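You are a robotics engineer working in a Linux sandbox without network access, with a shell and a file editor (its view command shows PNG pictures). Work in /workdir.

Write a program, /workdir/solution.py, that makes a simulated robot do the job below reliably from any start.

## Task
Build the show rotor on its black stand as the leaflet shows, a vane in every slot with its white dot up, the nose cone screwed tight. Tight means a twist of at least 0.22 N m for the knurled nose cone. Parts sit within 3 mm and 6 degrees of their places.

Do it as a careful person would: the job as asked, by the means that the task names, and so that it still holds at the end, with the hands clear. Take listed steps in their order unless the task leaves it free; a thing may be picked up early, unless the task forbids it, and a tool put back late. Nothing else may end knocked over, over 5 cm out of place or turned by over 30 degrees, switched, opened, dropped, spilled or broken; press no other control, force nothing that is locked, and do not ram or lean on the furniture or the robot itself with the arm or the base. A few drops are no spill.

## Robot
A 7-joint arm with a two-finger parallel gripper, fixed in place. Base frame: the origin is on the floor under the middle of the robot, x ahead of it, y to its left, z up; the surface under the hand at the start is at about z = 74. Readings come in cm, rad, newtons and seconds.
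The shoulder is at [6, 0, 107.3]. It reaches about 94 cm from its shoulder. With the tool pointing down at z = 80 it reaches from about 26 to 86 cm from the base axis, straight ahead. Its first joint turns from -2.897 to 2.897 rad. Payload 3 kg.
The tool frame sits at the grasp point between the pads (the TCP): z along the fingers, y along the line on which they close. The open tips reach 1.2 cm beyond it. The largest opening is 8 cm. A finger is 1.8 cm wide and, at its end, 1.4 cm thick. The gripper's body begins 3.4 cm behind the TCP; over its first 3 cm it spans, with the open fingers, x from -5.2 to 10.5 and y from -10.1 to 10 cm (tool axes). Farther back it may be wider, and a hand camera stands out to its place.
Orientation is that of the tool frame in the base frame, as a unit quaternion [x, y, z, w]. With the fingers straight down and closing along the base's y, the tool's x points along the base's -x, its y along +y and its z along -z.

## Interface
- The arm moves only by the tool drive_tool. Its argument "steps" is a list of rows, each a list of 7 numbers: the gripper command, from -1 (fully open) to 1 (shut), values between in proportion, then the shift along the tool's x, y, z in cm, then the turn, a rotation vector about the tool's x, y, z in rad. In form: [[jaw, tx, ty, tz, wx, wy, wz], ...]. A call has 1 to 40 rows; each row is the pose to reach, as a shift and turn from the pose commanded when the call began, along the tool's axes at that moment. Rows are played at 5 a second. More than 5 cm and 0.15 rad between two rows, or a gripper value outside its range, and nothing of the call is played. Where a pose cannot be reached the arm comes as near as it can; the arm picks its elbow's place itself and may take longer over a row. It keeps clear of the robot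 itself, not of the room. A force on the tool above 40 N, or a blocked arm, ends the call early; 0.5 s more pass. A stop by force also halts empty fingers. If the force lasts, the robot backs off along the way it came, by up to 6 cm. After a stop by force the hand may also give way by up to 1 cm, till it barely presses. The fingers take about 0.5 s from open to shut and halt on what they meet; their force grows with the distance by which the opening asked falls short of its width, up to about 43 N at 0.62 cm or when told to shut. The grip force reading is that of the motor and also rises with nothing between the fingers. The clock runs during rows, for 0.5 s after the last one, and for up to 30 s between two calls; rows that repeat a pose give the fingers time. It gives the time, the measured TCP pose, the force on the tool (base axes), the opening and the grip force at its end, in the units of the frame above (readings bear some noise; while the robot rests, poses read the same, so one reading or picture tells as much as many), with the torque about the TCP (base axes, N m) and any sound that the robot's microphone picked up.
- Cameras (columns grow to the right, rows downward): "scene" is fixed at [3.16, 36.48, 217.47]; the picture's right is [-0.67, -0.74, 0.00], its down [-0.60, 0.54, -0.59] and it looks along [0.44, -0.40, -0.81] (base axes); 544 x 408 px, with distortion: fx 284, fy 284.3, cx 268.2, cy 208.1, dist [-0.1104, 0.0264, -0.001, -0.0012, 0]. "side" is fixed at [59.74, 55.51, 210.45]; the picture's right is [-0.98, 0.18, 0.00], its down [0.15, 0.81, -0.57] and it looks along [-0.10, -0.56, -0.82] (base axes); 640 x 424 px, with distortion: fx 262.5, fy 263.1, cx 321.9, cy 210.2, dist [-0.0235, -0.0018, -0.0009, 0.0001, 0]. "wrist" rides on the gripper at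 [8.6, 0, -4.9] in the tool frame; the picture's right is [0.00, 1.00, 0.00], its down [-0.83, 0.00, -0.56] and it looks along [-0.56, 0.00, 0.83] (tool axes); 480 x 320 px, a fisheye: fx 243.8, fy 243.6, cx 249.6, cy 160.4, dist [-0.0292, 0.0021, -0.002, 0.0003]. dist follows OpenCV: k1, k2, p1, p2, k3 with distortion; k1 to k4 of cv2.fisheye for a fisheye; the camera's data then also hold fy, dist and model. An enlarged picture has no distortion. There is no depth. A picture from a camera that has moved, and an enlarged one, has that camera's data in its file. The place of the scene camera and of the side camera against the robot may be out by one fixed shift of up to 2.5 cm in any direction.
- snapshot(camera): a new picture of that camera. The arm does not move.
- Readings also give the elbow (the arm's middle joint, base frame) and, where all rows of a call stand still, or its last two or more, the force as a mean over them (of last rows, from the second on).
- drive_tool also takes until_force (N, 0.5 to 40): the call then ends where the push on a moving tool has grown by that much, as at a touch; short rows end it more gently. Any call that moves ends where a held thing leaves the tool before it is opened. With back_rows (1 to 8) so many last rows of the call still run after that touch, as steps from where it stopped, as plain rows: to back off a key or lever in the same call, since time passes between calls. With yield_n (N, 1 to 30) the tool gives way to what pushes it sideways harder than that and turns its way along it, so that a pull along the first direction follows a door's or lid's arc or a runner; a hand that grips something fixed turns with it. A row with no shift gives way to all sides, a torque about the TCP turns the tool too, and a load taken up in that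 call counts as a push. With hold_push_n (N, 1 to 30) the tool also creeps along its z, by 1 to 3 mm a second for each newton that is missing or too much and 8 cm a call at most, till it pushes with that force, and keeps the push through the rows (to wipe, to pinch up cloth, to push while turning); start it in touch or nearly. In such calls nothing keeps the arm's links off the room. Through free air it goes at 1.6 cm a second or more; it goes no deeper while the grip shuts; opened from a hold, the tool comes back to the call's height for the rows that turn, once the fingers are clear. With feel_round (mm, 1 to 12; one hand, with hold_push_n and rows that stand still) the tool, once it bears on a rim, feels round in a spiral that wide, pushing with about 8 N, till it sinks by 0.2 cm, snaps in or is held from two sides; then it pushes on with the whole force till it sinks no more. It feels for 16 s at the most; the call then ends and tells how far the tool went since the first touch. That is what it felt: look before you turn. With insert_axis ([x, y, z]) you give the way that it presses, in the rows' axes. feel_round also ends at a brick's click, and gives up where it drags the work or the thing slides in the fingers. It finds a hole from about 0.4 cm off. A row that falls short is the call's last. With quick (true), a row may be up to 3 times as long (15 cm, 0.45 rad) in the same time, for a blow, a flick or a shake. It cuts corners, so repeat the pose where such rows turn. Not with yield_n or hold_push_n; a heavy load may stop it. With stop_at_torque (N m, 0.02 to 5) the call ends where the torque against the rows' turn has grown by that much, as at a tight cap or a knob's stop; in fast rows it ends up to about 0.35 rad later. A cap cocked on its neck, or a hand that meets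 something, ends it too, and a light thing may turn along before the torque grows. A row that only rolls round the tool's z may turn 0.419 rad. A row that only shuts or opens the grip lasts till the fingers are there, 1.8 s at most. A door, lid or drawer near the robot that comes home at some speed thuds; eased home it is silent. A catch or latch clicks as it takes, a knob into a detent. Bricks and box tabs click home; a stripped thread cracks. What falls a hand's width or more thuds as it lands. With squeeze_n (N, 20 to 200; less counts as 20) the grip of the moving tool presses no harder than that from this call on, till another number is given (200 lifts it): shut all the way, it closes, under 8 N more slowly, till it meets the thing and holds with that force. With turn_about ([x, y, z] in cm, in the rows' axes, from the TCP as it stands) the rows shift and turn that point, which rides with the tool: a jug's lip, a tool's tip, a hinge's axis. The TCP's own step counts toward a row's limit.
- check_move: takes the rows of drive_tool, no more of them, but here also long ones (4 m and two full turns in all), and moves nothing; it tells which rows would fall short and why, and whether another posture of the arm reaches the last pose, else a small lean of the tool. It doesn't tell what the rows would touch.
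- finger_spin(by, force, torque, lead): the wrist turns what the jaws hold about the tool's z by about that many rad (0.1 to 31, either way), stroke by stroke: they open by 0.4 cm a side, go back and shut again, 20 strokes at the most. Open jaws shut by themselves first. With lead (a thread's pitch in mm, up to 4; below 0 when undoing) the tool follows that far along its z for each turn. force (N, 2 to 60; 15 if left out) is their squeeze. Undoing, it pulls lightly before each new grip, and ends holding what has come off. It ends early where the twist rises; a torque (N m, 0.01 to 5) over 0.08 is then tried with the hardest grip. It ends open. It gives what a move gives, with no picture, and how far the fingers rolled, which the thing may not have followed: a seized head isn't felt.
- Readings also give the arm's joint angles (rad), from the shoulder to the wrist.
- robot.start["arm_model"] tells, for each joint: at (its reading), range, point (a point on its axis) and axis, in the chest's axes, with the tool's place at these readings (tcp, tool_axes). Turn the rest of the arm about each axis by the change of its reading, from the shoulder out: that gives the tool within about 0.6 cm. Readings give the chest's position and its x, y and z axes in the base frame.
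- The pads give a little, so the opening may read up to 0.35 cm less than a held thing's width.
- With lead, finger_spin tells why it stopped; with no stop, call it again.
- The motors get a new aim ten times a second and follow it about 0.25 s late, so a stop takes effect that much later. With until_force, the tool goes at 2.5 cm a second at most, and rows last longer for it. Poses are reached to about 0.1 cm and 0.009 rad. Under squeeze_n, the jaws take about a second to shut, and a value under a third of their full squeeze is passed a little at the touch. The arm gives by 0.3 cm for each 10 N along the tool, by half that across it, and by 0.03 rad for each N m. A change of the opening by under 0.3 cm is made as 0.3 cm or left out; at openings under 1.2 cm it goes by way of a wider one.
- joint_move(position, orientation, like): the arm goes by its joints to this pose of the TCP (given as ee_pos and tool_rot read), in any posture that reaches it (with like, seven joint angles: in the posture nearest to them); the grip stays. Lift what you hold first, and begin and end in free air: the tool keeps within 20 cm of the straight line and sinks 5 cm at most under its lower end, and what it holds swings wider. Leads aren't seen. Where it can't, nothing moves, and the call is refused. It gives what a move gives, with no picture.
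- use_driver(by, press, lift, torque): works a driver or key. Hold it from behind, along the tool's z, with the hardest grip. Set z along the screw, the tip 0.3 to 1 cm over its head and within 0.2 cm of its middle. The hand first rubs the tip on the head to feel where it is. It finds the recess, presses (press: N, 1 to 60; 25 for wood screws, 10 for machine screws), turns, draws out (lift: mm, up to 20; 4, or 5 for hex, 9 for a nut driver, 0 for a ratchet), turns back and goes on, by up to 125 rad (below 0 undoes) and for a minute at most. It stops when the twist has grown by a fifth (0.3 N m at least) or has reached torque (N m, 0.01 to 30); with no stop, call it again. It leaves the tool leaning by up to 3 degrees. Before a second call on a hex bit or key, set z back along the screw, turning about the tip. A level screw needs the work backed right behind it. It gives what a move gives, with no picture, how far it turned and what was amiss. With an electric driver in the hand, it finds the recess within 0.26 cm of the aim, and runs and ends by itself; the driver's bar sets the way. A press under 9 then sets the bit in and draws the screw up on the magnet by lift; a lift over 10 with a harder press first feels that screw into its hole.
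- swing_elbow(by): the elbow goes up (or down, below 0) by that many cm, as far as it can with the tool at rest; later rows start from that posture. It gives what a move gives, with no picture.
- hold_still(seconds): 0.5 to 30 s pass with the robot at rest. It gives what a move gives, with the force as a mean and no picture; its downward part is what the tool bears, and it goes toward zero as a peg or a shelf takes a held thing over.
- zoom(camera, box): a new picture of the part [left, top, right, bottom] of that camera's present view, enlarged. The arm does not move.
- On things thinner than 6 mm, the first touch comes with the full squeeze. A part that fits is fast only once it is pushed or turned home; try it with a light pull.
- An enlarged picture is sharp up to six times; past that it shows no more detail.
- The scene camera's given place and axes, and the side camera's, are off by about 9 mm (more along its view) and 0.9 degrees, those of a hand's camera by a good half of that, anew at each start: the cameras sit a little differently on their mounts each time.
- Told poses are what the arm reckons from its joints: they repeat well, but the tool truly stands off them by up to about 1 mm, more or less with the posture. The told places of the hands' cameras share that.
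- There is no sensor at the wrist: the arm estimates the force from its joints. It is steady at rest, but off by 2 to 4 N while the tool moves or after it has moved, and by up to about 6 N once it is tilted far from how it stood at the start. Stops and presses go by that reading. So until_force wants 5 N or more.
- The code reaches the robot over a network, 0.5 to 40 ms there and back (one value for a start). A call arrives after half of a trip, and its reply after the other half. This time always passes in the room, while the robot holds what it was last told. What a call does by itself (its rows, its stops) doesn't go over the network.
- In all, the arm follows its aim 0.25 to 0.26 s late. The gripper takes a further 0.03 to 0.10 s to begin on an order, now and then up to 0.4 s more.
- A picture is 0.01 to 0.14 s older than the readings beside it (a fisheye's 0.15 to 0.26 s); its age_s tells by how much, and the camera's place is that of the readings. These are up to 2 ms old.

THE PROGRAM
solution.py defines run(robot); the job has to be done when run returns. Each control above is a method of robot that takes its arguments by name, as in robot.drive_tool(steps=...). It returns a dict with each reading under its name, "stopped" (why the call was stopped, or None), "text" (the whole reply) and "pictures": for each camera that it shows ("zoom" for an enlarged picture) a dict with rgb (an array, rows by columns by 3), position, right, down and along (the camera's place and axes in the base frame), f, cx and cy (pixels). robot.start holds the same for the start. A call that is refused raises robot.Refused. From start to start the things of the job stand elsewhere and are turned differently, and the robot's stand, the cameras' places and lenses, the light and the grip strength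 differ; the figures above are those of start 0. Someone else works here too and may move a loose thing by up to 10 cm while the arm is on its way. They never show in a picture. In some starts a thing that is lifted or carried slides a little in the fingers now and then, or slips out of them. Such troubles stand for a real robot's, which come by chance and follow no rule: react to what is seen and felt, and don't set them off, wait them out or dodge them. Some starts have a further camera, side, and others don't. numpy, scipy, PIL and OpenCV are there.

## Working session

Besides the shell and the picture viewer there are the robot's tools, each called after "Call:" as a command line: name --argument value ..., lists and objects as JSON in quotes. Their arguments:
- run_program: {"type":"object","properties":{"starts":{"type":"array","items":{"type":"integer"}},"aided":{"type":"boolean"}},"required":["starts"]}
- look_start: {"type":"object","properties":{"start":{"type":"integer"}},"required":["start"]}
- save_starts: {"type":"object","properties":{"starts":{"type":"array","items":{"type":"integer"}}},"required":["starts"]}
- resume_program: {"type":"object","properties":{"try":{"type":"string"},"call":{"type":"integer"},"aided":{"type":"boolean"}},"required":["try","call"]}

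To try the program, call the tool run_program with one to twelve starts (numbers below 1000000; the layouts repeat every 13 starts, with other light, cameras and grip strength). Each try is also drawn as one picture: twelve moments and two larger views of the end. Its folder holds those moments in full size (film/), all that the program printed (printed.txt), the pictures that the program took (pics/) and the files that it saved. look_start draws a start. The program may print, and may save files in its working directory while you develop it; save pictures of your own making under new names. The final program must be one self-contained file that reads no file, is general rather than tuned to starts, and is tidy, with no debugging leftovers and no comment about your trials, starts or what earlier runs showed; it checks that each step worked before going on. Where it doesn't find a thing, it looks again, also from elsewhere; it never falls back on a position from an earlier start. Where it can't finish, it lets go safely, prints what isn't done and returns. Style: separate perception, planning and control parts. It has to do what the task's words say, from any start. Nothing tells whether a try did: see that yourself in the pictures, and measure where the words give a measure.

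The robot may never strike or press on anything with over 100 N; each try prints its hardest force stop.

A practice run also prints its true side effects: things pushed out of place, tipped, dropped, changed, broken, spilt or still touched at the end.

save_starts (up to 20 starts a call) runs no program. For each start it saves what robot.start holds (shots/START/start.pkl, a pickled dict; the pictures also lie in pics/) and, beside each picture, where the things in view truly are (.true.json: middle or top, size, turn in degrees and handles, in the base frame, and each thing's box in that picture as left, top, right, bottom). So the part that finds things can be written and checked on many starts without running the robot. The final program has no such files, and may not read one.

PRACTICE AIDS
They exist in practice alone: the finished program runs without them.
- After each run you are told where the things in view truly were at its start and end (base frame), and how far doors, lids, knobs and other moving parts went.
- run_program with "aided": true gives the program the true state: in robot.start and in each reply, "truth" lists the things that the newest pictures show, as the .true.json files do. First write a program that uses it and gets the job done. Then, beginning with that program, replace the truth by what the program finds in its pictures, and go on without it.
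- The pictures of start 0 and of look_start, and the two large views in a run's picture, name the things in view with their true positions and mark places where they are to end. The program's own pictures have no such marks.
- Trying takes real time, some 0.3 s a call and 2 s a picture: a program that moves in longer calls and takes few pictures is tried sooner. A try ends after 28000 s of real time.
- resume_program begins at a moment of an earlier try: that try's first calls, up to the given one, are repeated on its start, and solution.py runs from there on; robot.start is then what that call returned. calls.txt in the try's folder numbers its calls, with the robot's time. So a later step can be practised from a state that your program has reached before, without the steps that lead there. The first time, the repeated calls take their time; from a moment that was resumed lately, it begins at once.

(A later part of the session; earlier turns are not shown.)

```bash
cd /workdir && cat src/p5*.py
```

```text
# ======================================================================================================
# Planning
# ======================================================================================================

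ORDER = [DISC] + [VANE] * SLOTS + [PLATE, CONE]
OPEN = 8.0
STRETCHED_ELBOW = 0.55
ELBOW_SWINGS = (0, 0.45, -0.45, 0.85, -0.85)
HOVER = 7.0
CLEAR = {DISC: 6.0, VANE: 2.15, PLATE: 3.2, CONE: 1.15}
HUB_FOOT = {DISC: DISC_TOP, PLATE: 0.37, CONE: 0}
DETOUR = 4.0
UNDERSIDE, SKIM = 4.4, 0.4


class Kinematics:
    """The arm's geometry from the start readings; every method works on batches of postures."""

    def __init__(self, start):
        model = start["arm_model"]
        chest = pose(np.array(start["chest axes"]).T, start["chest position"])
        self.zero = np.array(model["at"])
        self.low, self.high = np.array(model["range"]).T
        self.points = moved(chest, model["point"])
        self.axes = unit(np.array(model["axis"]) @ chest[:3, :3].T)
        self.tool = chest @ pose(np.array(model["tool_axes"]).T, model["tcp"])
        self.shoulder = self.points[0]

    def forward(self, q):
        """Tool poses, and the points and axes of the joints."""
        total = np.tile(np.eye(4), (len(q), 1, 1))
        points, axes = np.empty((2, len(q), 7, 3))
        for j in range(7):
            points[:, j] = total[:, :3, :3] @ self.points[j] + total[:, :3, 3]
            axes[:, j] = total[:, :3, :3] @ self.axes[j]
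            turn = rotation(np.outer(q[:, j] - self.zero[j], self.axes[j]))
            total = total @ pose(turn, self.points[j] - turn @ self.points[j])
        return total @ self.tool, points, axes

    def solve(self, goals, q, rounds=25):
        """Postures for tool poses, found from q with the elbow swung as it is there, and which reach their pose."""
        q = np.array(np.broadcast_to(q, (len(goals), 7)))
        todo, reached = np.arange(len(q)), np.zeros(len(q), bool)
        for _ in range(rounds):
            tool, points, axes = self.forward(q[todo])
            error = difference(goals[todo], tool) / [30, 30, 30, 1, 1, 1]
            jacobian = np.concatenate([np.cross(axes, tool[:, None, :3, 3] - points) / 30, axes], axis=2)
            jacobian[:, 2] = 0
            gram = jacobian.transpose(0, 2, 1) @ jacobian + 1e-3 * np.eye(6)
            step = (jacobian @ np.linalg.solve(gram, error[..., None]))[..., 0]
            q[todo] += step / np.maximum(1, np.abs(step).max(axis=1, keepdims=True) / 0.4)
            q[:, 3] = np.maximum(q[:, 3], STRETCHED_ELBOW)
            reached[todo] = np.abs(error).max(axis=1) < 1e-3
            todo = np.flatnonzero(~reached)
            if not len(todo):
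                break
        return q, reached

    def leeway(self, q):
        return np.minimum(q - self.low, self.high - q).min(axis=-1)

    def follow(self, goals, q):
        """Postures for tool poses close to that of q, and whether the arm gets to all of them."""
        postures, reached = self.solve(np.asarray(goals), q)
        return postures, reached.all() and self.leeway(postures).min() > 0.04 and np.abs(postures - q).max() < 1.3

    def raised(self, q, height):
        """The postures changed so that the tool is at least about this high, as far as the joints allow."""
        tools = self.forward(q)[0]
        rise = height - tools[:, 2, 3]
        higher = self.solve(shift(np.outer(rise, Z)) @ tools, q)[0]
        return np.where(rise[:, None] > 1, np.clip(higher, self.low + 0.08, self.high - 0.08), q)

    def postures(self, tools):
        """Elbow-up postures for tool poses, and how awkward each is (infinite where out of reach)."""
        index, swing = spread(np.arange(len(tools)), ELBOW_SWINGS)
        bearing = heading(tools[index, :3, 3] - self.shoulder)
        q = np.tile([0, 0.4, 0, 1.9, 0, 0.6, 0], (len(index), 1))
        q[:, 0], q[:, 2], q[:, 6] = bearing - swing, swing, np.pi + bearing - heading(tools[index, :3, 0])
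        q, reached = self.solve(tools[index], q)
        q[:, 6] = (q[:, 6] - self.low[6]) % (2 * np.pi) + self.low[6]
        leeway = self.leeway(q)
        cost = 0.4 * np.abs(swing) + 2 * np.maximum(0, [0.35 - leeway, 0.9 - q[:, 3], 0.25 - np.abs(q[:, 5])]).sum(axis=0)
        cost = np.where(reached & (leeway > 0.12) & (np.abs(q[:, 4]) < 1.7), cost, np.inf).reshape(len(tools), -1)
        return q.reshape(len(tools), -1, 7)[np.arange(len(tools)), cost.argmin(axis=1)], cost.min(axis=1)


def lowest(tools, boxes):
    """For each tool pose, the height of the lowest corner of some boxes that ride with the tool."""
    return tools[:, 2, 3] + (boxes * tools[:, None, None, 2, :3]).min(axis=2).sum(axis=2).min(axis=1)


class Space:
    """The room that the hand has among some things, above the table."""

    def __init__(self, things, table):
        points = np.vstack([moved(thing.pose, thing.shape.surface(0.8 if thing.shape is LEAFLET else 0.25))
                            for thing in things] + [np.zeros((1, 3))])
        self.table, self.points = table, np.ascontiguousarray(points[np.argsort(points[:, 2])].T, np.float32)
        self.tall = cKDTree(np.vstack([points[points[:, 2] > table + 11], np.zeros(3)]))

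    def room(self, tools, boxes, most=2.0):
        """The least distance, up to `most`, between things or table and boxes that ride with the tool."""
        def gaps(points, low, high):
            return np.maximum(low[:, None] - points, points - high[:, None]).max(axis=0)

        boxes, least = boxes.astype(np.float32), most
        tools = np.asarray(tools, np.float32)
        for tool, low in zip(tools, lowest(tools, boxes)):
            near = tool[:3, :3].T @ (self.points[:, np.searchsorted(self.points[2], low - most):] - tool[:3, 3:])
            near = near.compress(gaps(near, boxes.min(axis=(0, 1)), boxes.max(axis=(0, 1))) < most, axis=1)
            least = min(least, 2.5 * (low - self.table), *(gaps(near, *box).min(initial=most) for box in boxes))
        return float(least)

    def forearm_clear(self, points):
        """Whether the forearm stays off the table and the tall things, for the joints' points of some postures."""
        forearm = np.linspace(points[:, 3], points[:, 5], 6)
        return min(self.tall.query(forearm)[0].min(), forearm[..., 2].min() - self.table) > 8


def padded_hand(width, load=None):
    """The hand's boxes, those of its body with a margin, and one round the points of what it holds."""
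    boxes = hand_boxes(width)
    boxes[2 * len(FINGER_BOXES):] += [[-0.25], [0.25]]
    return boxes if load is None else np.concatenate([boxes, [[load.min(axis=0), load.max(axis=0)]]])


def released(width):
    """The opening at which the jaws are clear of what they held."""
    return float(np.clip(width + 1.2, 1.7, OPEN))


def viewpoint(lens, target, distance, yaw, pitch, aside=0.0):
    """The tool pose that shows the target at this distance, `aside` rad to the right of the picture's middle."""
    tool = fingers_down(yaw, pitch)
    return shift(target - point_of(tool @ lens.mount, distance * unit((np.tan(aside), 0, 1)))) @ tool


def plan_route(kinematics, space, start, goal, boxes):
    """The postures to swing through from one posture to another: up, across as low as is free, and down."""
    def room(first, last):
        tools, points, _ = kinematics.forward(np.linspace(first, last, 4 + int(10 * np.abs(last - first).max())))
        return space.room(tools, boxes) if space.forearm_clear(points) else -np.inf

    ends = np.array([start, goal])
    allowed = [min(0.3, space.room([tool], boxes) - 0.15) for tool in kinematics.forward(ends)[0]]
    for needed in (1.2, 0.4):
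        for height in space.table + np.array([0, 13, 17, 23, 32, 42]):
            first, last = kinematics.raised(ends, height)
            if room(first, last) > needed and room(start, first) > allowed[0] and room(last, goal) > allowed[1]:
                legs = 1 + int(np.abs(last - first)[:2].max() / 1.2)
                stops = np.vstack([start, np.linspace(first, last, legs + 1), goal])
                return stops[1:][np.abs(np.diff(stops, axis=0)).max(axis=1) > 1e-3]
    return None


@dataclass
class Plan:
    """A pose for the tool, the pose from which it comes with the arm's posture there, and the jaws' opening; for
    a grasp also how far the thing has to go sideways before it is lifted, for a release how it will come to rest."""
    tool: np.ndarray
    hover: np.ndarray
    joints: np.ndarray
    width: float
    cost: float
    aside: tuple = (0, 0, 0)
    outcome: np.ndarray = None


def cheapest(kinematics, hovers, costs, assess):
    """The best plan among some whose hover poses are given. `assess(index, joints)` gives one of the plans with
    its further cost, or None; it is only asked about those that are in reach and can still win."""
    best = None
    for chunk in np.array_split(np.argsort(costs, kind="stable"), 1 + len(costs) // 60):
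        if best and costs[chunk[0]] >= best.cost:
            break
        postures, awkward = kinematics.postures(hovers[chunk])
        for k in np.argsort(costs[chunk] + awkward):
            cost = costs[chunk[k]] + awkward[k]
            plan = assess(chunk[k], postures[k]) if cost < (best.cost if best else np.inf) else None
            if plan:
                plan.cost += cost
                best = plan if not best or plan.cost < best.cost else best
    return best


def tightness(room):
    """The cost of working with little room round the hand."""
    return np.interp(room, [0.12, 0.25, 0.5], [5, 1, 0]) if room > 0.12 else np.inf


def tip_drop(tools):
    """How far the fingertips reach below the tool's point when they are nearly shut."""
    return np.abs(tools[..., 2, :3]) @ (0.9, 1.6, 1.2)


def hub_grasps(thing, table):
    """Tool poses that take a round part across its hub; as for vane_grasps."""
    lean = lean_of(thing.pose)
    if thing.shape is CONE and lean > 0.8:
        return knurl_grasps(thing, table)
    if thing.shape is PLATE and lean > np.pi / 2:
        return cup_grasps(thing)
    yaw, pitch = spread(np.radians(np.arange(0, 360, 15)), np.radians([0, 12, -12, 24, 35, 45]))
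    tools = fingers_down(yaw, pitch)
    tools[:, 2, 3] = HUB_FOOT[thing.shape] + 0.25 + tip_drop(tools)
    return (thing.pose if lean > 0.05 else shift(thing.pose[:3, 3])) @ tools, 4 * np.abs(pitch), np.zeros(len(tools), bool)


def knurl_grasps(cone, table):
    """Tool poses that take the cone where it lies on its side; those that lean far to its nose can stand it up."""
    side, skew, pitch = spread([0, np.pi], np.radians([0, 12, -12]), np.radians([50, 44, -25, 0, 24]))
    tools = shift(point_of(cone.pose, 0.9 * Z)) @ fingers_down(heading(cone.pose[:3, 2]) + side + skew, pitch)
    turns_up = np.where(side == 0, pitch < -0.4, pitch > 0.7) & (skew == 0)
    tools[:, 2, 3] = np.maximum(tools[:, 2, 3], table + 0.25 + tip_drop(tools))
    return tools, DETOUR * (2 - turns_up) + 5 * np.abs(skew) + np.abs(pitch - 0.87) / 3, np.zeros(len(tools), bool)


def cup_grasps(plate):
    """Tool poses that take an upturned plate, with one fingertip in its hollow and one at its rim; those that lean
    far can turn it back."""
    yaw, side, pitch = spread(np.radians(np.arange(0, 360, 12)), [1, -1], np.radians([-34, -30, 57, 52, 40, 0]))
    tips = np.column_stack([-0.45 * np.sign(pitch), 3.1 * side, np.full(len(yaw), 0.75)])
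    tools = plate.pose @ spin(X, np.pi) @ shift(-0.15 * Z) @ fingers_down(yaw, pitch) @ shift(-tips)
    short = np.where(pitch < 0, pitch + 0.6, 1.1 - pitch)
    return tools, DETOUR * (2 - (short < 0.2)) + 4 * short, np.zeros(len(tools), bool)


def vane_grasps(vane, table):
    """Tool poses that take a vane by its blade, by its platform or lengthwise, their costs, and which of them
    are on the blade."""
    lean = lean_of(vane.pose)
    lying = 0.8 < lean < np.pi - 0.8
    rows = [(side, along, skew) for side in (np.pi, 0) for along in ((0.9,) if lying else (2.75, 4.0, 1.42))
            for skew in np.radians([0, 15, -15, 30, -30])]
    rows += [(side, VANE_LENGTH / 2, skew) for side in (np.pi / 2, -np.pi / 2) for skew in np.radians([0, 12, -12])]
    row, pitch, roll, raised = spread(np.arange(len(rows)), np.radians([12, 0, 24, 36, 48, -12, -24]),
                                      np.radians([0, 15, -15]), [0, 0.45])
    side, along, skew = np.array(rows)[row].T
    tools = fingers_down(heading(vane.pose[:3, 0]) + side + skew, pitch) @ spin(X, roll)
    places = moved(vane.pose, np.outer(along, X) + Z * VANE_HEIGHT / 2)
    places[:, 2] = np.maximum(table, places[:, 2] - 1.2) + 0.25 + raised + tip_drop(tools)
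    tools[:, :3, 3] = places
    lengthwise, on_blade = along == VANE_LENGTH / 2, (along == 2.75) | (along == 4.0)
    costs = 3 * np.abs(skew) * (1 + lengthwise) + 4 * np.abs(roll) + 2 * raised + 0.6 * (along == 4.0)
    if lean < 0.8:
        direct = on_blade & (side == np.pi) & (pitch >= 0) & (pitch < 0.5)
        return tools, costs + np.abs(pitch - 0.2) + 0.6 * (pitch == 0) + DETOUR * ~direct + 0.5 * lengthwise, on_blade
    from_dot_side = -tools[:, :3, 2] @ vane.pose[:3, 2] > 0.3 if lying else True
    turns_up = lengthwise & ((pitch > 0.8) | (pitch < -0.4)) & from_dot_side & (skew == 0) & (roll == 0)
    return tools, costs + DETOUR + (DETOUR + np.abs(pitch)) * ~turns_up, on_blade


def any_grasps(thing, table):
    """Tool poses that get some hold on a thing, however it lies; as for vane_grasps."""
    yaw, pitch, roll = spread(np.radians(np.arange(0, 360, 12)), np.radians([0, 15, -15, -28, 30, 45, 58]),
                              np.radians([0, 16, -16]))
    turns = fingers_down(yaw, pitch) @ spin(X, roll)
    skew = np.arcsin(np.abs(np.clip(turns[:, :3, 1] @ thing.pose[:3, 0 if thing.shape is VANE else 2], -1, 1)))
    if thing.shape is VANE:
        holds = [((along, 0, VANE_HEIGHT / 2), skew, 0.8) for along in (0.6, 1.4, 2.75, 4.0, 5.6)]
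        holds.append((VANE.middle, np.pi / 2 - skew, 0.3))
    else:
        holds = [(Z * (HUB_FOOT[thing.shape] + 1.2), skew, 0.2)]
    tools, costs = [], []
    for point, off, allowed in holds:
        for back in (0, 0.7):
            held = shift(point_of(thing.pose, point)) @ turns @ shift(-back * Z)
            held[:, 2, 3] = np.maximum(held[:, 2, 3], table + 0.2 + tip_drop(held))
            tools.append(held[off < allowed])
            costs.append((3 * DETOUR + 3 * off / allowed + np.abs(pitch) + 3 * np.abs(roll) + back)[off < allowed])
    return np.concatenate(tools), np.concatenate(costs), np.zeros(sum(map(len, costs)), bool)


def pinch(tool, thing, on_blade):
    """The tool centred on what lies between its fingers, and the width of that."""
    points = moved(inverse(tool), thing.cloud)
    if on_blade:
        along = tool[:3, :3].T @ thing.pose[:3, 0]
        root = points[(thing.shape.cloud[:, 0] < 1.61) & (points[:, 2] < 1.4), 0]
        slid = along * max(0, 1.12 + np.max(root * np.sign(along[0]), initial=-9)) / abs(along[0])
        tool, points = tool @ shift(slid), points - slid
    across = points[np.all(np.abs(points[:, :2]) < (1.0, OPEN / 2), axis=1) & (points[:, 2] < 1.3), 1]
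    if len(across) < 10:
        return tool, np.inf
    return tool @ shift(Y * (across.max() + across.min()) / 2), np.ptp(across)


def squared(shape, grip):
    """The pose in the tool frame that a part takes when the pads press it flat."""
    if shape is not VANE:
        return grip
    along = inverse(grip)[0, 3]
    faces = grip[:3, :3] @ rotation(X * blade_twist(along + 0.33) * (along > PLATFORM_END + 0.5))
    normal = grip[:3, 0] if abs(grip[1, 0]) > 0.7 else faces[:, 1 + np.abs(faces[1, 1:]).argmax()]
    turn = np.cross(normal * np.sign(normal[1]), Y)
    return pose(rotation(unit(turn) * np.arcsin(np.linalg.norm(turn)))) @ grip


def fit_to_mount(shape, grip):
    """Whether a part that lies so in the fingers can be put in its place under the camera's eye."""
    tool = inverse(grip)
    pitch, roll = np.arcsin(np.clip(tool[2, :2], -1, 1))
    if tool[2, 2] > -0.8 or pitch < -0.15:
        return False
    if shape is VANE:
        return tool[0, 0] < -0.8 and abs(roll) < 0.3 and 2.4 < tool[0, 3] < 4.8
    return shape is not CONE or (tool[2, 2] < -0.998 and np.linalg.norm(grip[:2, 3]) < 0.2)


def seats_on(rotor):
    """The poses in which the next part may sit on the parts that are mounted."""
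    shape = ORDER[len(rotor) - 1]
    if shape is DISC:
        return rotor[0].pose @ shift(FLANGE_TOP * Z) @ spin(Z, np.array([0, np.pi]))
    if shape is VANE:
        slots = rotor[1].pose @ spin(Z, 2 * np.pi * np.arange(SLOTS) / SLOTS) @ shift((SLOT_RADIUS + 0.035, 0, SLOT_FLOOR))
        return np.array([slot for slot in slots if all(apart(slot, vane.pose)[0] > 1 for vane in rotor[2:])][:1])
    height = SLOT_FLOOR + VANE_HEIGHT + PLATE_TOP * (shape is CONE)
    return rotor[1].pose @ shift(height * Z) @ spin(Z, np.radians(np.arange(0, 360, 15)))


def finished(rotor):
    """The rotor as it will be."""
    rotor = list(rotor)
    for shape in ORDER[len(rotor) - 1:]:
        rotor.append(Thing(shape, seats_on(rotor)[0]))
    return rotor


def plan_seat(kinematics, space, shape, grip, seats, width):
    """The best of the tool poses that put a held part on one of its seats."""
    tools, boxes = seats @ inverse(grip), padded_hand(released(width))
    hovers, inward = shift((CLEAR[shape] + 2.5) * Z) @ tools, heading(kinematics.shoulder - seats[0, :3, 3])

    def assess(k, joints):
        cost = tightness(space.room([tools[k], shift(2 * Z) @ tools[k]], boxes, 0.5))
        if np.isfinite(cost) and kinematics.follow(tools[[k]], joints)[1]:
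            return Plan(tools[k], hovers[k], joints, width, cost)
        return None

    return cheapest(kinematics, hovers, 0.1 * (1 - np.cos(heading(tools[:, :3, 0]) - inward)), assess)


def ways_out(space, thing):
    """The level shifts, the shortest first, that bring a thing to where it can be lifted straight up."""
    roof, cloud = cKDTree(space.points[:2, space.points[2] > space.table + UNDERSIDE].T), thing.cloud[::3]

    def touches(tree, points, gap):
        return np.isfinite(tree.query(points[:, :tree.m], distance_upper_bound=gap)[0]).any()

    if thing.middle[2] > space.table + UNDERSIDE or not touches(roof, cloud, 0.25):
        return [np.zeros(3)]
    solid, ways = cKDTree(space.points.T), []
    for direction in ring(circle(1, 24), 0):
        for way in np.outer(np.arange(1, 14), direction):
            if touches(solid, cloud + SKIM * Z + way, 0.15):
                break
            if not touches(roof, cloud + way, 0.5):
                ways.append(way)
                break
    return sorted(ways, key=np.linalg.norm)


def plan_grasp(kinematics, space, thing, seats=None, tried=(), like=None, grasps=None):
    """The best way to take a thing; one that lets it go straight to one of the seats costs less than DETOUR.
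    Tool poses like those tried before are shunned, and those turned like a given one preferred."""
    tools, costs, on_blade = (grasps or (vane_grasps if thing.shape is VANE else hub_grasps))(thing, space.table)
    itself, inward, exits = Space([thing], -np.inf), heading(kinematics.shoulder - thing.middle), ways_out(space, thing)
    bias = 0.1 * (1 - np.cos(heading(tools[:, :3, 0]) - inward)) + (0 if like is None else apart(tools, like)[1] > 0.45)
    bias += sum(3.0 * (np.array(apart(tools, tool)).T < (1.0, 0.3)).all(axis=1) for tool in tried)

    def gets_out(tool, span, aside):
        shifts = np.vstack([SKIM * Z + np.outer([0.3, 0.6, 1], aside), aside + np.outer([1.5, 3, 5, HOVER], Z)])
        return space.room(shift(shifts[3 * (not aside.any()):]) @ tool, padded_hand(span), 0.2) > 0.1

    def assess(k, joints):
        tool, span = pinch(tools[k], thing, on_blade[k])
        way = tool @ shift(np.outer([0, -1.5, -3.5, -HOVER], Z))
        options = []
        for width in np.clip([span + 1.3, span + 0.7], 1.5, OPEN) if span < OPEN - 0.6 else ():
            if space.room(way[:1], padded_hand(width), 0.2) > 0.12 and itself.room(way[:1], hand_boxes(width), 0.1) > 0.08:
                options.append((tightness(space.room(way, padded_hand(width), 0.5)) + 0.3 * len(options), width))
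        cost, width = min(options, default=(np.inf, 0))
        aside = None if np.isinf(cost) else next((aside for aside in exits if gets_out(tool, span, aside)), None)
        if aside is None:
            return None
        postures, reached = kinematics.follow([way[-1], tool, shift(aside) @ tool], joints)
        if not reached or not space.forearm_clear(kinematics.forward(postures)[1]):
            return None
        grip = squared(thing.shape, inverse(tool) @ thing.pose)
        if seats is not None and costs[k] < DETOUR and not (
                fit_to_mount(thing.shape, grip) and plan_seat(kinematics, space, thing.shape, grip, seats, span)):
            cost += DETOUR
        return Plan(tool, way[-1], postures[0], width, cost, tuple(aside))

    return cheapest(kinematics, tools @ shift(-HOVER * Z), costs + bias, assess) if exits else None


def at_ease(plan, thing):
    """Whether a grasp is there, and hardly costlier than it has to be for a thing that lies so."""
    return plan is not None and plan.cost < DETOUR * ((thing.shape is VANE) + (lean_of(thing.pose) > 0.8)) + 1.5


def free_spot(kinematics, scene, space):
    """A clear place on the table beside the stand, in easy reach."""
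    spots = Ground(scene.on_table(scene.stand.middle), 27, 1.5).points.reshape(-1, 3)
    from_stand, from_arm = (np.linalg.norm((spots - at)[:, :2], axis=1) for at in (scene.stand.middle, kinematics.shoulder))
    clear = np.minimum(cKDTree(space.points[:2].T).query(spots[:, :2])[0], from_stand - 11)
    merit = np.minimum(clear, 10) - 0.1 * from_stand - 0.5 * np.maximum(0, np.abs(from_arm - 48) - 10)
    return spots[np.where(from_stand < 27, merit, -np.inf).argmax()]


# For each part: the rolls (in degrees) at which it stays, and the tilts from which it falls back to them.
RESTS = {VANE: ([0, 90, -90, 180], np.arange(-21, 22, 7)), DISC: ([0], np.arange(-36, 37, 4)),
         CONE: ([0, 99, -99], np.arange(-36, 37, 4)), PLATE: ([0, 180], np.arange(-75, 76, 3))}


def plan_rest(kinematics, space, shape, grip, spot, width):
    """The best tool pose that sets a held part down at the spot: upright if the grip allows, or tilted so little
    that it rights itself; else on another side, and at worst just as it hangs from the fingers."""
    yaws, boxes = np.radians(np.arange(0, 360, 20)), padded_hand(released(width))
    grip = grip if shape is VANE else grip @ spin(Z, heading(grip[1, :3]))
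    yaw, roll, tilt, twist = spread(yaws, *map(np.radians, RESTS[shape]), [0, 0.3, -0.3] if shape is PLATE else [0])
    turns = np.concatenate([spin(Z, yaw) @ spin(X, roll + tilt) @ spin(Z, twist), fingers_down(yaws) @ pose(grip[:3, :3])])
    costs = 4 * np.abs(roll) * (1 + (shape is PLATE)) + 8 * np.abs(tilt) + np.abs(twist)
    costs = np.r_[costs + 0.3 * (1 - np.cos(yaw - heading(spot - kinematics.shoulder))), np.full(len(yaws), 40)]
    yaw, tilt = np.r_[yaw, yaws], np.r_[tilt, 0 * yaws]
    poses = resting(shape, shift(spot) @ turns @ shift(-shape.middle), space.table)
    tools = poses @ inverse(grip)
    usable = np.flatnonzero((tools[:, 2, 2] < (-0.15 if shape is PLATE else -0.55)) & (lowest(tools, boxes) > space.table - 1.5))

    def outcome(k):
        foot = shift(min(moved(poses[k], shape.cloud), key=lambda point: point[2]))
        return resting(shape, foot @ spin(level(yaw[k]), -tilt[k]) @ inverse(foot) @ poses[k], space.table)

    def assess(index, joints):
        k = usable[index]
        for drop in (0, 0.2, 0.4, 0.8, 1.5):
            tool = shift(drop * Z) @ tools[k]
            way = np.array([tool, tool @ shift(-HOVER * Z)])
            if space.room(way, boxes, 0.5) > 0.15:
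                postures, reached = kinematics.follow(way[:1], joints)
                if not reached or not space.forearm_clear(kinematics.forward(postures)[1]):
                    break
                rested = Thing(shape, outcome(k))
                again = plan_grasp(kinematics, space, rested)
                hard = again is None or again.cost > 1.5 + DETOUR * (lean_of(rested.pose) > 0.8)
                return Plan(tool, shift(4 * Z) @ tools[k], joints, width, 2 * drop + 6 * (drop > 0.5) + 2 * hard,
                            outcome=rested.pose)
        return None

    return cheapest(kinematics, shift(4 * Z) @ tools[usable], costs[usable], assess)
```

```bash
cd /workdir && cat src/p6*.py; sed -n 1,250p src/p7*.py
```

```text
# ======================================================================================================
# Control
# ======================================================================================================


class Setback(Exception):
    """A step did not go as planned."""


class Arm:
    """The robot's calls in terms of poses. `tool` is the pose as read, `aim` the pose as commanded."""

    def __init__(self, robot):
        self.robot = robot
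        self.jaw = -1.0
        self._read(robot.start)
        self.aim = self.tool

    def _read(self, reply):
        self.reply = reply
        self.tool = pose(Rotation.from_quat(reply["tool_rot"]).as_matrix(), reply["ee_pos"])
        self.joints = np.array(reply["joint angles"])
        self.width = reply["width"]
        self.force = np.array(reply["force"])

    @property
    def gripping(self):
        return self.jaw == 1 and self.width > 0.12

    def _settle(self, goal):
        """Whether the last call ended at its goal; if not, the aim is taken from the readings."""
        distance, angle = apart(goal, self.tool)
        arrived = not self.reply["stopped"] and distance < 0.35 and angle < 0.03
        self.aim = goal if arrived else self.tool
        return arrived

    def _rows(self, goals, step):
        rows, last = [], np.zeros(6)
        for goal in goals:
            twist = difference(inverse(self.aim) @ goal, np.eye(4))
            change = twist - last
            count = int(max(np.linalg.norm(change[:3]) / step, np.linalg.norm(change[3:]) / min(0.14, step / 8))) + 1
            rows += [[self.jaw, *(last + change * k / count).tolist()] for k in range(1, count + 1)]
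            last = twist
        return rows

    def line(self, *goals, step=4.0, **options):
        """Goes straight through the poses, by at most `step` a row, and rests at the last."""
        rows = self._rows(goals, step)
        while len(rows) > 38:
            step *= 1.2
            rows = self._rows(goals, step)
        self._read(self.robot.drive_tool(steps=rows + rows[-1:], **options))
        return self._settle(goals[-1])

    def swing(self, goal, joints):
        """Goes by the joints to a pose, in the posture nearest to the given one."""
        self._read(self.robot.joint_move(position=goal[:3, 3].tolist(), like=joints.tolist(),
                                         orientation=Rotation.from_matrix(goal[:3, :3]).as_quat().tolist()))
        return self._settle(goal)

    def expect(self, arrived):
        if not arrived:
            raise Setback(f"the arm did not arrive ({(self.reply['stopped'] or 'it fell short').split(';')[0]})")

    def reach(self, *goals, step=4.0):
        """Goes straight through the poses, all the way."""
        self.expect(self.line(*goals, step=step))

    def withdraw(self, goal, step=2.0):
        """Goes straight towards a pose, as far as the joints allow."""
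        self.expect(self.line(goal, step=step) or not self.reply["stopped"])

    def jaws(self, width, **options):
        self.jaw = float(np.clip(1 - 2 * width / OPEN, -1, 1))
        self._read(self.robot.drive_tool(steps=[[self.jaw, 0, 0, 0, 0, 0, 0]] * 3, **options))

    def screw(self, angle, torque, lead):
        """Turns what the jaws hold, following its thread, and opens them. Tells how far they rolled, and whether
        the twist stopped them."""
        self._read(self.robot.finger_spin(by=angle, force=25, torque=torque, lead=lead))
        self.aim, self.jaw = self.tool, 1 - 2 * self.width / OPEN
        return self.reply["fingers rolled"], bool(self.reply["stopped"])

    def twists(self, step, count):
        """Rolls the tool clockwise step by step, and yields the torque read against it after each step."""
        for _ in range(count):
            self.line(self.aim @ spin(Z, step))
            yield -self.tool[:3, 2] @ self.reply["torque"]

    def enlarge(self, box):
        return self.robot.zoom(camera="wrist", box=box)["pictures"]["zoom"]


# ======================================================================================================
# The job
# ======================================================================================================


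NAMES = {DISC: "disc", VANE: "vane", PLATE: "locking plate", CONE: "nose cone"}
TIGHT = 0.26                            # N m, with a margin for the noise of the reading
THREAD_LEAD, THREAD_ANGLE = 1.25, 34.0  # mm a turn; rad from the first touch to the seat
KNURL_GRIP = 1.4                        # height of the tool's point over the cone's bottom
SURVEYS = [(44, 46, (-30, 0, 30)), (32, 40, (-42, -14, 14, 42)), (56, 38, (-36, -12, 12, 36))]
ROUND_THE_ROTOR = [(0, 0.5), (2.1, -0.2), (1.1, -0.3), (0, -0.3), (-1.1, -0.3), (-2.1, -0.2)]


class Job:
    def __init__(self, robot):
        self.arm, self.kinematics = Arm(robot), Kinematics(robot.start)
        self.lens, self.scene = Lens(robot.start["pictures"]["wrist"]), Scene()
        self.held, self.grip = None, None
        self.tried_grasps, self.tight = [], False

    @property
    def missing(self):
        return ORDER[max(len(self.scene.rotor) - 1, 0):]

    def bearing(self, point):
        return heading(point - self.kinematics.shoulder)

    def space(self, without=None):
        return Space(self.scene.besides(without), self.scene.table)

    # ---- Moving and looking

    def travel(self, goal, joints=None):
        """Goes through free air to a pose, after backing out of any tight place."""
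        arm, space = self.arm, self.space(self.held)
        boxes = padded_hand(arm.width, moved(self.grip, self.held.shape.cloud) if self.held else None)
        if joints is None:
            (joints,), (cost,) = self.kinematics.postures(goal[None])
            if np.isinf(cost) or space.room([goal], boxes) < 1.5:
                raise Setback("a viewpoint is out of reach")
        for _ in range(3):
            if space.room([arm.tool, shift(2 * Z) @ arm.tool, shift(4 * Z) @ arm.tool], boxes, 0.5) < 0.3:
                ways = [shift(np.outer([1, 2, 3], back)) @ arm.aim for back in (Z, -arm.aim[:3, 2])]
                arm.withdraw(max(ways, key=lambda way: space.room(way, boxes, 0.2))[-1])
        route = plan_route(self.kinematics, space, arm.joints, joints, boxes)
        if route is None:
            raise Setback("there is no free way")
        for posture in route[:-1]:
            self.swing(posture)
        self.swing(joints, goal)

    def swing(self, joints, goal=None, halvings=2):
        """Goes to a posture, in shorter legs if the robot refuses."""
        try:
            self.arm.expect(self.arm.swing(self.kinematics.forward(joints[None])[0][0] if goal is None else goal, joints))
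        except self.arm.robot.Refused as refusal:
            if not halvings:
                raise Setback(f"a move was refused ({refusal})") from refusal
            self.swing((self.arm.joints + joints) / 2, None, halvings - 1)
            self.swing(joints, goal, halvings - 1)

    def picture(self, box):
        return View(self.arm.enlarge(box), self.lens, self.arm.tool[:3, 3], self.arm.width)

    def look(self, target, radius):
        return self.picture(self.lens.box(self.arm.tool, target, radius))

    def overview(self, bearing, aside, out=44, height=46):
        """Wide pictures from high above."""
        place = self.scene.on_table(self.kinematics.shoulder) + out * level(bearing) + aside * level(bearing + np.pi / 2)
        self.travel(shift(place + height * Z) @ fingers_down(bearing + np.pi, -0.05))
        lefts = [(aside < 0) * 105 + 90] if abs(aside) > 20 else [50, 235]
        return [self.picture([left, 0, left + 215, 215]) for left in lefts]

    def find_stand(self):
        ahead = self.bearing(self.arm.tool[:3, 3])
        for bearing in ahead + np.array([0, 0.9, -0.9, 1.7, -1.7]):
            views = self.overview(bearing, 0)
            centre = self.scene.on_table(self.kinematics.shoulder + 55 * level(bearing))
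            stand, support = self.scene.find_round(STAND, views, centre, 50)
            if support > 0.4:
                self.scene.rotor = [stand]
                return
        raise Setback("the stand was not found")

    def look_round(self, out, height, asides):
        views = []
        for aside in asides:
            with suppress(Setback):
                views += self.overview(self.bearing(self.scene.stand.middle), aside, out, height)
        if not views:
            raise Setback("the table cannot be overlooked")
        return views

    def calibrate(self):
        stand, views = self.scene.stand, []
        target, inward = point_of(stand.pose, 4 * Z), self.bearing(stand.middle) + np.pi
        for turn, pitch, distance, aside in [(0, 0.0, 26, 0.45), (0, 0.5, 22, -0.45), (-1.5, 0.5, 30, 0.4),
                                             (-1.5, 0.1, 22, -0.1), (1.3, 0.4, 22, 0.1), (1.3, 0.0, 28, -0.4)]:
            with suppress(Setback):
                self.travel(viewpoint(self.lens, target, distance, inward + turn, pitch, aside))
                views.append(self.look(target, 7))
        if len(views) < 4:
            raise Setback("the stand cannot be seen from enough sides")
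        stand.pose, support = calibrate(self.lens, views, stand.pose)
        if support < 0.55:
            raise Setback("the stand's pose is unclear")
        self.scene.table = stand.pose[2, 3]

    def get_bearings(self):
        self.scene = Scene()
        self.find_stand()
        views = self.look_round(*SURVEYS[0])
        self.lens.balance(views)
        self.scene.find_furniture(views)
        self.calibrate()
        self.survey(views)

    def survey(self, views=(), close_views=(), first=0):
        """Finds the furniture and the loose parts, from further places while some parts are not seen."""
        scene, views, before = self.scene, list(views), self.scene.loose
        for k in range(len(SURVEYS)):
            if k or not views:
                views += self.look_round(*SURVEYS[(first + k) % len(SURVEYS)])
            if not k:
                scene.find_furniture(views)
            if scene.find_parts(views, self.missing, close_views, before):
                break

    # ---- Taking and leaving parts

    def inspect(self, thing):
        """Measures a loose thing, and those close to it, from where the hand is."""
        if not self.scene.inspect(thing, self.look(thing.middle, thing.shape.radius + 0.8)):
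            self.scene.lose(thing)
            raise Setback(f"the {NAMES[thing.shape]} is not where it was")
        for other in self.scene.near(thing, 5):
            if other in self.scene.loose and not other.measured and self.lens.covers(self.arm.tool, other.middle):
                self.scene.inspect(other, self.look(other.middle, other.shape.radius + 0.8))

    def plan_grasp(self, thing, seats=None, like=None):
        plan = partial(plan_grasp, self.kinematics, self.space(thing), thing, seats, self.tried_grasps, like)
        return plan() or plan(grasps=any_grasps)

    def approach(self, thing, seats):
        """Brings the open hand over a loose thing; gives the grasp that suits it as seen from there."""
        plan = self.plan_grasp(thing, seats)
        for _ in range(4):
            if plan is None:
                raise Setback(f"there is no way to take the {NAMES[thing.shape]}")
            self.arm.jaws(plan.width)
            self.travel(plan.hover, plan.joints)
            self.inspect(thing)
            plan = self.plan_grasp(thing, seats, self.arm.tool)
            if plan and self.within_a_line(plan):
                return plan
        raise Setback(f"the {NAMES[thing.shape]}'s pose is unclear")

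    def within_a_line(self, plan):
        """Whether the arm can go on to a plan's pose without a new swing."""
        distance, angle = apart(plan.hover, self.arm.tool)
        return angle < 0.45 and (distance < 0.5 and angle < 0.05 or self.kinematics.follow([plan.tool], self.arm.joints)[1])

    def ease_to(self, goal, force):
        """Goes straight to a pose, slowly at the end, or until something is met; tells how far short it stopped."""
        distance = apart(goal, self.arm.aim)[0]
        last_steps = between(goal, self.arm.aim, np.array([0.6, 0.35, 0.15, 0]) / max(distance, 0.6))
        self.arm.line(*last_steps, step=0.6, until_force=force)
        return apart(goal, self.arm.tool)[0]

    def descend(self, plan):
        """Goes from above a grasp down to it, with open jaws."""
        arm = self.arm
        if abs(plan.width - arm.width) > 0.3:
            arm.jaws(plan.width)
        arm.reach(plan.hover, plan.tool @ shift(-(HOVER if any(plan.aside) else 3) * Z))
        if self.ease_to(plan.tool, 9) > 0.3:
            arm.withdraw(plan.hover)
            raise Setback("the fingers met something")
        if arm.reply["stopped"]:
            arm.withdraw(shift(0.12 * Z) @ arm.aim)

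    def pick(self, thing, seats=None):
        """Takes a thing and measures how it lies in the fingers."""
        arm, plan = self.arm, self.approach(thing, seats)
        self.tried_grasps.append(plan.tool)
        self.descend(plan)
        arm.jaws(0)
        grip = inverse(arm.tool) @ thing.pose
        self.held, self.grip = thing, squared(thing.shape, grip)
        if thing in self.scene.rotor:
            self.scene.rotor.remove(thing)
            self.scene.loose.append(thing)
        if any(plan.aside):
            raised = shift(SKIM * Z) @ arm.aim
            arm.expect(arm.line(raised, shift(plan.aside) @ raised, step=0.5, until_force=12))
        arm.withdraw(shift(HOVER * Z) @ arm.aim)
        self.check_grip([self.grip, grip])

    def check_grip(self, guesses=None, radius=None):
        """Measures the held part afresh; gives the view."""
        shape = self.held.shape
        if not self.arm.gripping:
            raise Setback(f"the fingers hold no {NAMES[shape]}")
        view = self.look(point_of(self.arm.tool @ self.grip, shape.middle), radius or shape.radius + 0.5)
        self.held.pose = view.tool @ self.grip
        found = measure_held(shape, view, view.tool @ np.array(guesses or [self.grip]), self.scene.near(self.held, 6))
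        if found is None:
            raise Setback(f"the {NAMES[shape]} is not in the fingers as it should be")
        self.held.pose, self.grip = found, inverse(view.tool) @ found
        return view

    def let_go(self):
        arm = self.arm
        self.held.pose = arm.tool @ self.grip
        arm.jaws(released(arm.width))
        self.held = None
        arm.withdraw(arm.aim @ shift(-HOVER * Z))

    def set_down(self):
        """Puts the held part on a free spot."""
        thing, space = self.held, self.space(self.held)
        spot = free_spot(self.kinematics, self.scene, space)
        for _ in range(2):
            planned = self.grip
            plan = plan_rest(self.kinematics, space, thing.shape, self.grip, spot, self.arm.width)
            if plan is None:
                raise Setback(f"there is no way to set the {NAMES[thing.shape]} down")
            self.travel(plan.hover, plan.joints)
            with suppress(Setback):
                self.check_grip()
            if not self.has_slid(planned):
                break
        self.ease_to(shift(0.02 * Z) @ plan.tool, 7)
        self.let_go()
        thing.pose, thing.set_aside = plan.outcome, True

    def has_slid(self, grip):
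        return np.greater(apart(grip @ shift(self.held.shape.middle), self.grip @ shift(self.held.shape.middle)), (0.3, 0.1)).any()

    @cache
    def hemmed_in(self, thing):
        """Whether the growing rotor would keep the hand from a loose part."""
        scene = self.scene
        if thing.shape is DISC or scene.from_stand(thing) > 20:
            return False
        space = Space(finished(scene.rotor) + scene.furniture, scene.table)
        return scene.at_rotor(thing) or not at_ease(plan_grasp(self.kinematics, space, thing), thing)

    def make_room(self):
```

```bash
cd /workdir && sed -n 250,480p src/p7*.py
```

```text
    def make_room(self):
        while things := [thing for thing in self.scene.loose[::-1] if not thing.set_aside and self.hemmed_in(thing)]:
            self.pick(self.choose(things))
            self.set_down()

    def choose(self, things):
        """The first of these things that can be taken, or else what is in their way: a loose thing, or at worst a
        mounted vane that hangs over one."""
        scene, first = self.scene, things[0]
        neighbours = [other for thing in things for other in scene.near(thing, 10, scene.loose) if not other.set_aside]
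        if first.measured and scene.at_rotor(first) and PLATE in self.missing:
            neighbours += sorted(scene.rotor[2:], key=lambda vane: np.linalg.norm(vane.middle - first.middle))[:3]
        for thing in dict.fromkeys(things + neighbours):
            if self.plan_grasp(thing):
                return thing
        scene.lose(first)
        raise Setback("no part can be taken")

    # ---- Mounting

    def fetch(self, shape, seats):
        """Takes a part of this shape, by way of the table if need be, and plans how it goes on a seat."""
        things = sorted((thing for thing in self.scene.loose if thing.shape is shape), key=self.scene.from_stand)
        if not things:
            raise Setback(f"the {NAMES[shape]} was not found")
        for _ in range(6):
            thing = self.choose(things)
            self.pick(thing, seats if thing.shape is shape else None)
            if thing.shape is shape:
                things = [thing]
                if self.plan_seat(seats):
                    return
            self.set_down()
        raise Setback(f"the {NAMES[shape]} cannot be taken the right way")

    def plan_seat(self, seats):
        shape = self.held.shape
        return fit_to_mount(shape, self.grip) and plan_seat(self.kinematics, self.space(self.held), shape, self.grip,
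                                                           seats, self.arm.width)

    def carry(self, seats):
        """Carries the held part to above one of the seats; gives that seat."""
        for _ in range(3):
            planned, plan = self.grip, self.plan_seat(seats)
            if not plan:
                break
            self.travel(plan.hover, plan.joints)
            self.check_grip()
            if not self.has_slid(planned):
                return plan.tool @ planned
        raise Setback(f"the {NAMES[self.held.shape]} has turned in the fingers")

    def line_up(self, seat):
        """Brings the held part to just above a seat, by what the camera sees of it and of the rotor. Gives the
        tool's pose for that, and the seat as seen."""
        arm, thing, rotor = self.arm, self.held, self.scene.rotor
        base, above = rotor[1 if thing.shape in (VANE, PLATE) else -1], shift(CLEAR[thing.shape] * Z)
        on_base, seen = inverse(base.pose) @ seat, base.pose
        goal = shift(0.4 * Z) @ above @ seat @ inverse(self.grip)
        for _ in range(5):
            arm.line(goal, step=1.0, until_force=10)
            view = self.check_grip(radius=5.0)
            seen = measure_mounted(base.shape, view, seen, [other for other in rotor if other is not base] + [thing])
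            wanted = above @ seen @ on_base
            goal = wanted @ inverse(thing.pose) @ arm.aim
            gap = difference(wanted, thing.pose)
            if np.linalg.norm(gap[:2]) < 0.12 and abs(gap[2]) < 0.7 and np.linalg.norm(gap[3:]) < 0.03:
                return goal, seen @ on_base
            if not fit_to_mount(thing.shape, self.grip):
                break
            goal = shift(0.2 * Z) @ goal
        raise Setback(f"the {NAMES[thing.shape]} does not line up")

    def lower(self, seats):
        """Lowers the held part onto a seat; gives that seat. Further tries vary the distance from the camera, which
        is what one picture tells least well."""
        arm, thing = self.arm, self.held
        for farther in (0, 0.08, -0.08):
            goal, seat = self.line_up(self.carry(seats))
            goal = shift(-farther * level(heading(goal[:3, 0]))) @ goal
            arm.line(goal, shift(-(CLEAR[thing.shape] + 0.1) * Z) @ goal, step=0.4, until_force=10)
            self.check_grip(radius=5.0)
            if thing.pose[2, 3] - seat[2, 3] < (1.05 if thing.shape is CONE else 0.25):
                return seat
            arm.withdraw(shift(2 * Z) @ goal, step=1.0)
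            self.check_grip()
        raise Setback(f"the {NAMES[thing.shape]} does not go on")

    def twist_home(self):
        """One slow stroke with the hardest grip; tells whether the twist, less what the open hand reads, got
        to its mark."""
        arm, opening, twists = self.arm, self.arm.width, []
        start = arm.aim @ spin(Z, -np.clip(arm.joints[6] + 1.2 - self.kinematics.high[6], 0, 1.2))
        arm.withdraw(start)
        idle = np.mean(list(arm.twists(0.1, 9)))
        arm.withdraw(start)
        arm.jaws(0)
        for twist in arm.twists(0.05, 18):
            twists.append(twist - idle)
            tight = sum(twists[-4:]) / 4 > TIGHT
            if tight:
                break
        arm.jaws(opening)
        return tight

    def tighten(self):
        """Runs the cone down its thread, with the fingers kept low on the knurl, until it is measured to be tight."""
        arm, to_go, seat = self.arm, THREAD_ANGLE, seats_on(self.scene.rotor[:-1])[0]
        for _ in range(8):
            rolled, stopped = arm.screw(np.clip(to_go, 2, 16), 1.2 * TIGHT, THREAD_LEAD)
            to_go = 0 if stopped else max(0, to_go - rolled)
            height = seat[2, 3] + KNURL_GRIP + 0.1 * THREAD_LEAD * to_go / (2 * np.pi)
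            arm.line(shift((height - arm.tool[2, 3]) * Z) @ arm.aim, step=0.4, until_force=9)
            if not to_go and self.twist_home():
                arm.withdraw(shift(HOVER * Z) @ arm.aim)
                self.tight = self.seated(CONE, [seat], self.scene.rotor[:-1]) is not None
                break
        if not self.tight:
            raise Setback("the nose cone is not tight on its seat")

    def seated(self, shape, seats, others):
        """The part as it sits on one of the seats, seen from where the hand is; None if none sits there."""
        view = self.look(point_of(seats[0], shape.middle), shape.radius + 1.5)
        return next(filter(None, (sits_on(seat, shape, view, others) for seat in seats)), None)

    def mount(self):
        """Mounts the next part."""
        scene, shape, seats = self.scene, self.missing[0], seats_on(self.scene.rotor)
        self.fetch(shape, seats)
        thing, seat = self.held, self.lower(seats)
        if shape is CONE:
            mounted, self.held = Thing(CONE, seat), None
        else:
            self.let_go()
            mounted = self.seated(shape, [seat], scene.rotor)
        if mounted is None:
            raise Setback(f"the {NAMES[shape]} does not sit in its place")
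        scene.loose.remove(thing)
        scene.rotor.append(mounted)
        self.tried_grasps = []

    def return_to_cone(self):
        """Brings the open jaws round the cone that already stands on the stud."""
        plan = self.plan_grasp(self.scene.rotor[-1], seats_on(self.scene.rotor[:-1]))
        if plan is None or plan.cost > DETOUR:
            raise Setback("there is no way to turn the nose cone")
        self.arm.jaws(plan.width)
        self.travel(plan.hover, plan.joints)
        self.descend(plan)

    # ---- The whole job

    def advance(self):
        """Does the next step of the leaflet."""
        if self.missing:
            self.make_room()
            self.mount()
        else:
            self.return_to_cone()
        if not self.missing:
            self.tighten()

    def free_hand(self):
        """Sets down what is still in the fingers, and opens them."""
        if self.held:
            self.arm.jaws(0)
            if self.arm.gripping:
                with suppress(Setback):
                    self.check_grip()
                self.set_down()
            else:
                self.scene.loose.remove(self.held)
        self.held = None
        self.arm.jaws(max(self.arm.width, 2.0))

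    def face_rotor(self, height, distance, turn, pitch):
        """Turns the camera on a point of the rotor's axis; gives that point."""
        target = point_of(self.scene.stand.pose, height * Z)
        self.travel(viewpoint(self.lens, target, distance, self.bearing(target) + np.pi + turn, pitch))
        return target

    def take_stock(self, attempt):
        """Finds out afresh whether the next part has come to sit on the rotor, and where the others are."""
        self.free_hand()
        rotor, turn, close_views = self.scene.rotor, (0, -0.4, 0.4)[(attempt - 1) % 3], []
        self.face_rotor(8, 21, 3 * turn, 0.35)
        del rotor[len(ORDER):]
        shape, seat = self.missing[0], seats_on(rotor)[0]
        mounted = self.seated(shape, [seat, shift(0.6 * Z) @ seat] if shape is CONE else [seat], rotor)
        rotor += [mounted] if mounted else []
        if not self.missing:
            self.scene.loose = []
            return
        for side, pitch in ROUND_THE_ROTOR:
            with suppress(Setback):
                close_views.append(self.look(self.face_rotor(4, 33, side + turn, pitch), 14))
        self.survey(close_views=close_views, first=(attempt - 1) // 2)

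    def persist(self, step, tries):
        for attempt in range(tries):
            try:
                if attempt and step != self.get_bearings:
                    self.take_stock(attempt)
                return step()
            except (Setback, self.arm.robot.Refused) as setback:
                print(f"Setback: {setback}.")
        raise Setback("the same step failed again and again")

    def build(self):
        self.persist(self.get_bearings, 3)
        while not self.tight:
            self.persist(self.advance, 14)


def run(robot):
    job = Job(robot)
    try:
        job.build()
        print("The rotor is built and its nose cone is tight.")
    except Setback as setback:
        left = [f"mounting the {NAMES[shape]}" for shape in job.missing] + ["tightening the nose cone"]
        print(f"Gave up: {setback}. Not done: {', '.join(left)}.")
    finally:
        with suppress(Setback):
            job.free_hand()
            job.arm.withdraw(shift(8 * Z) @ job.arm.aim)
```

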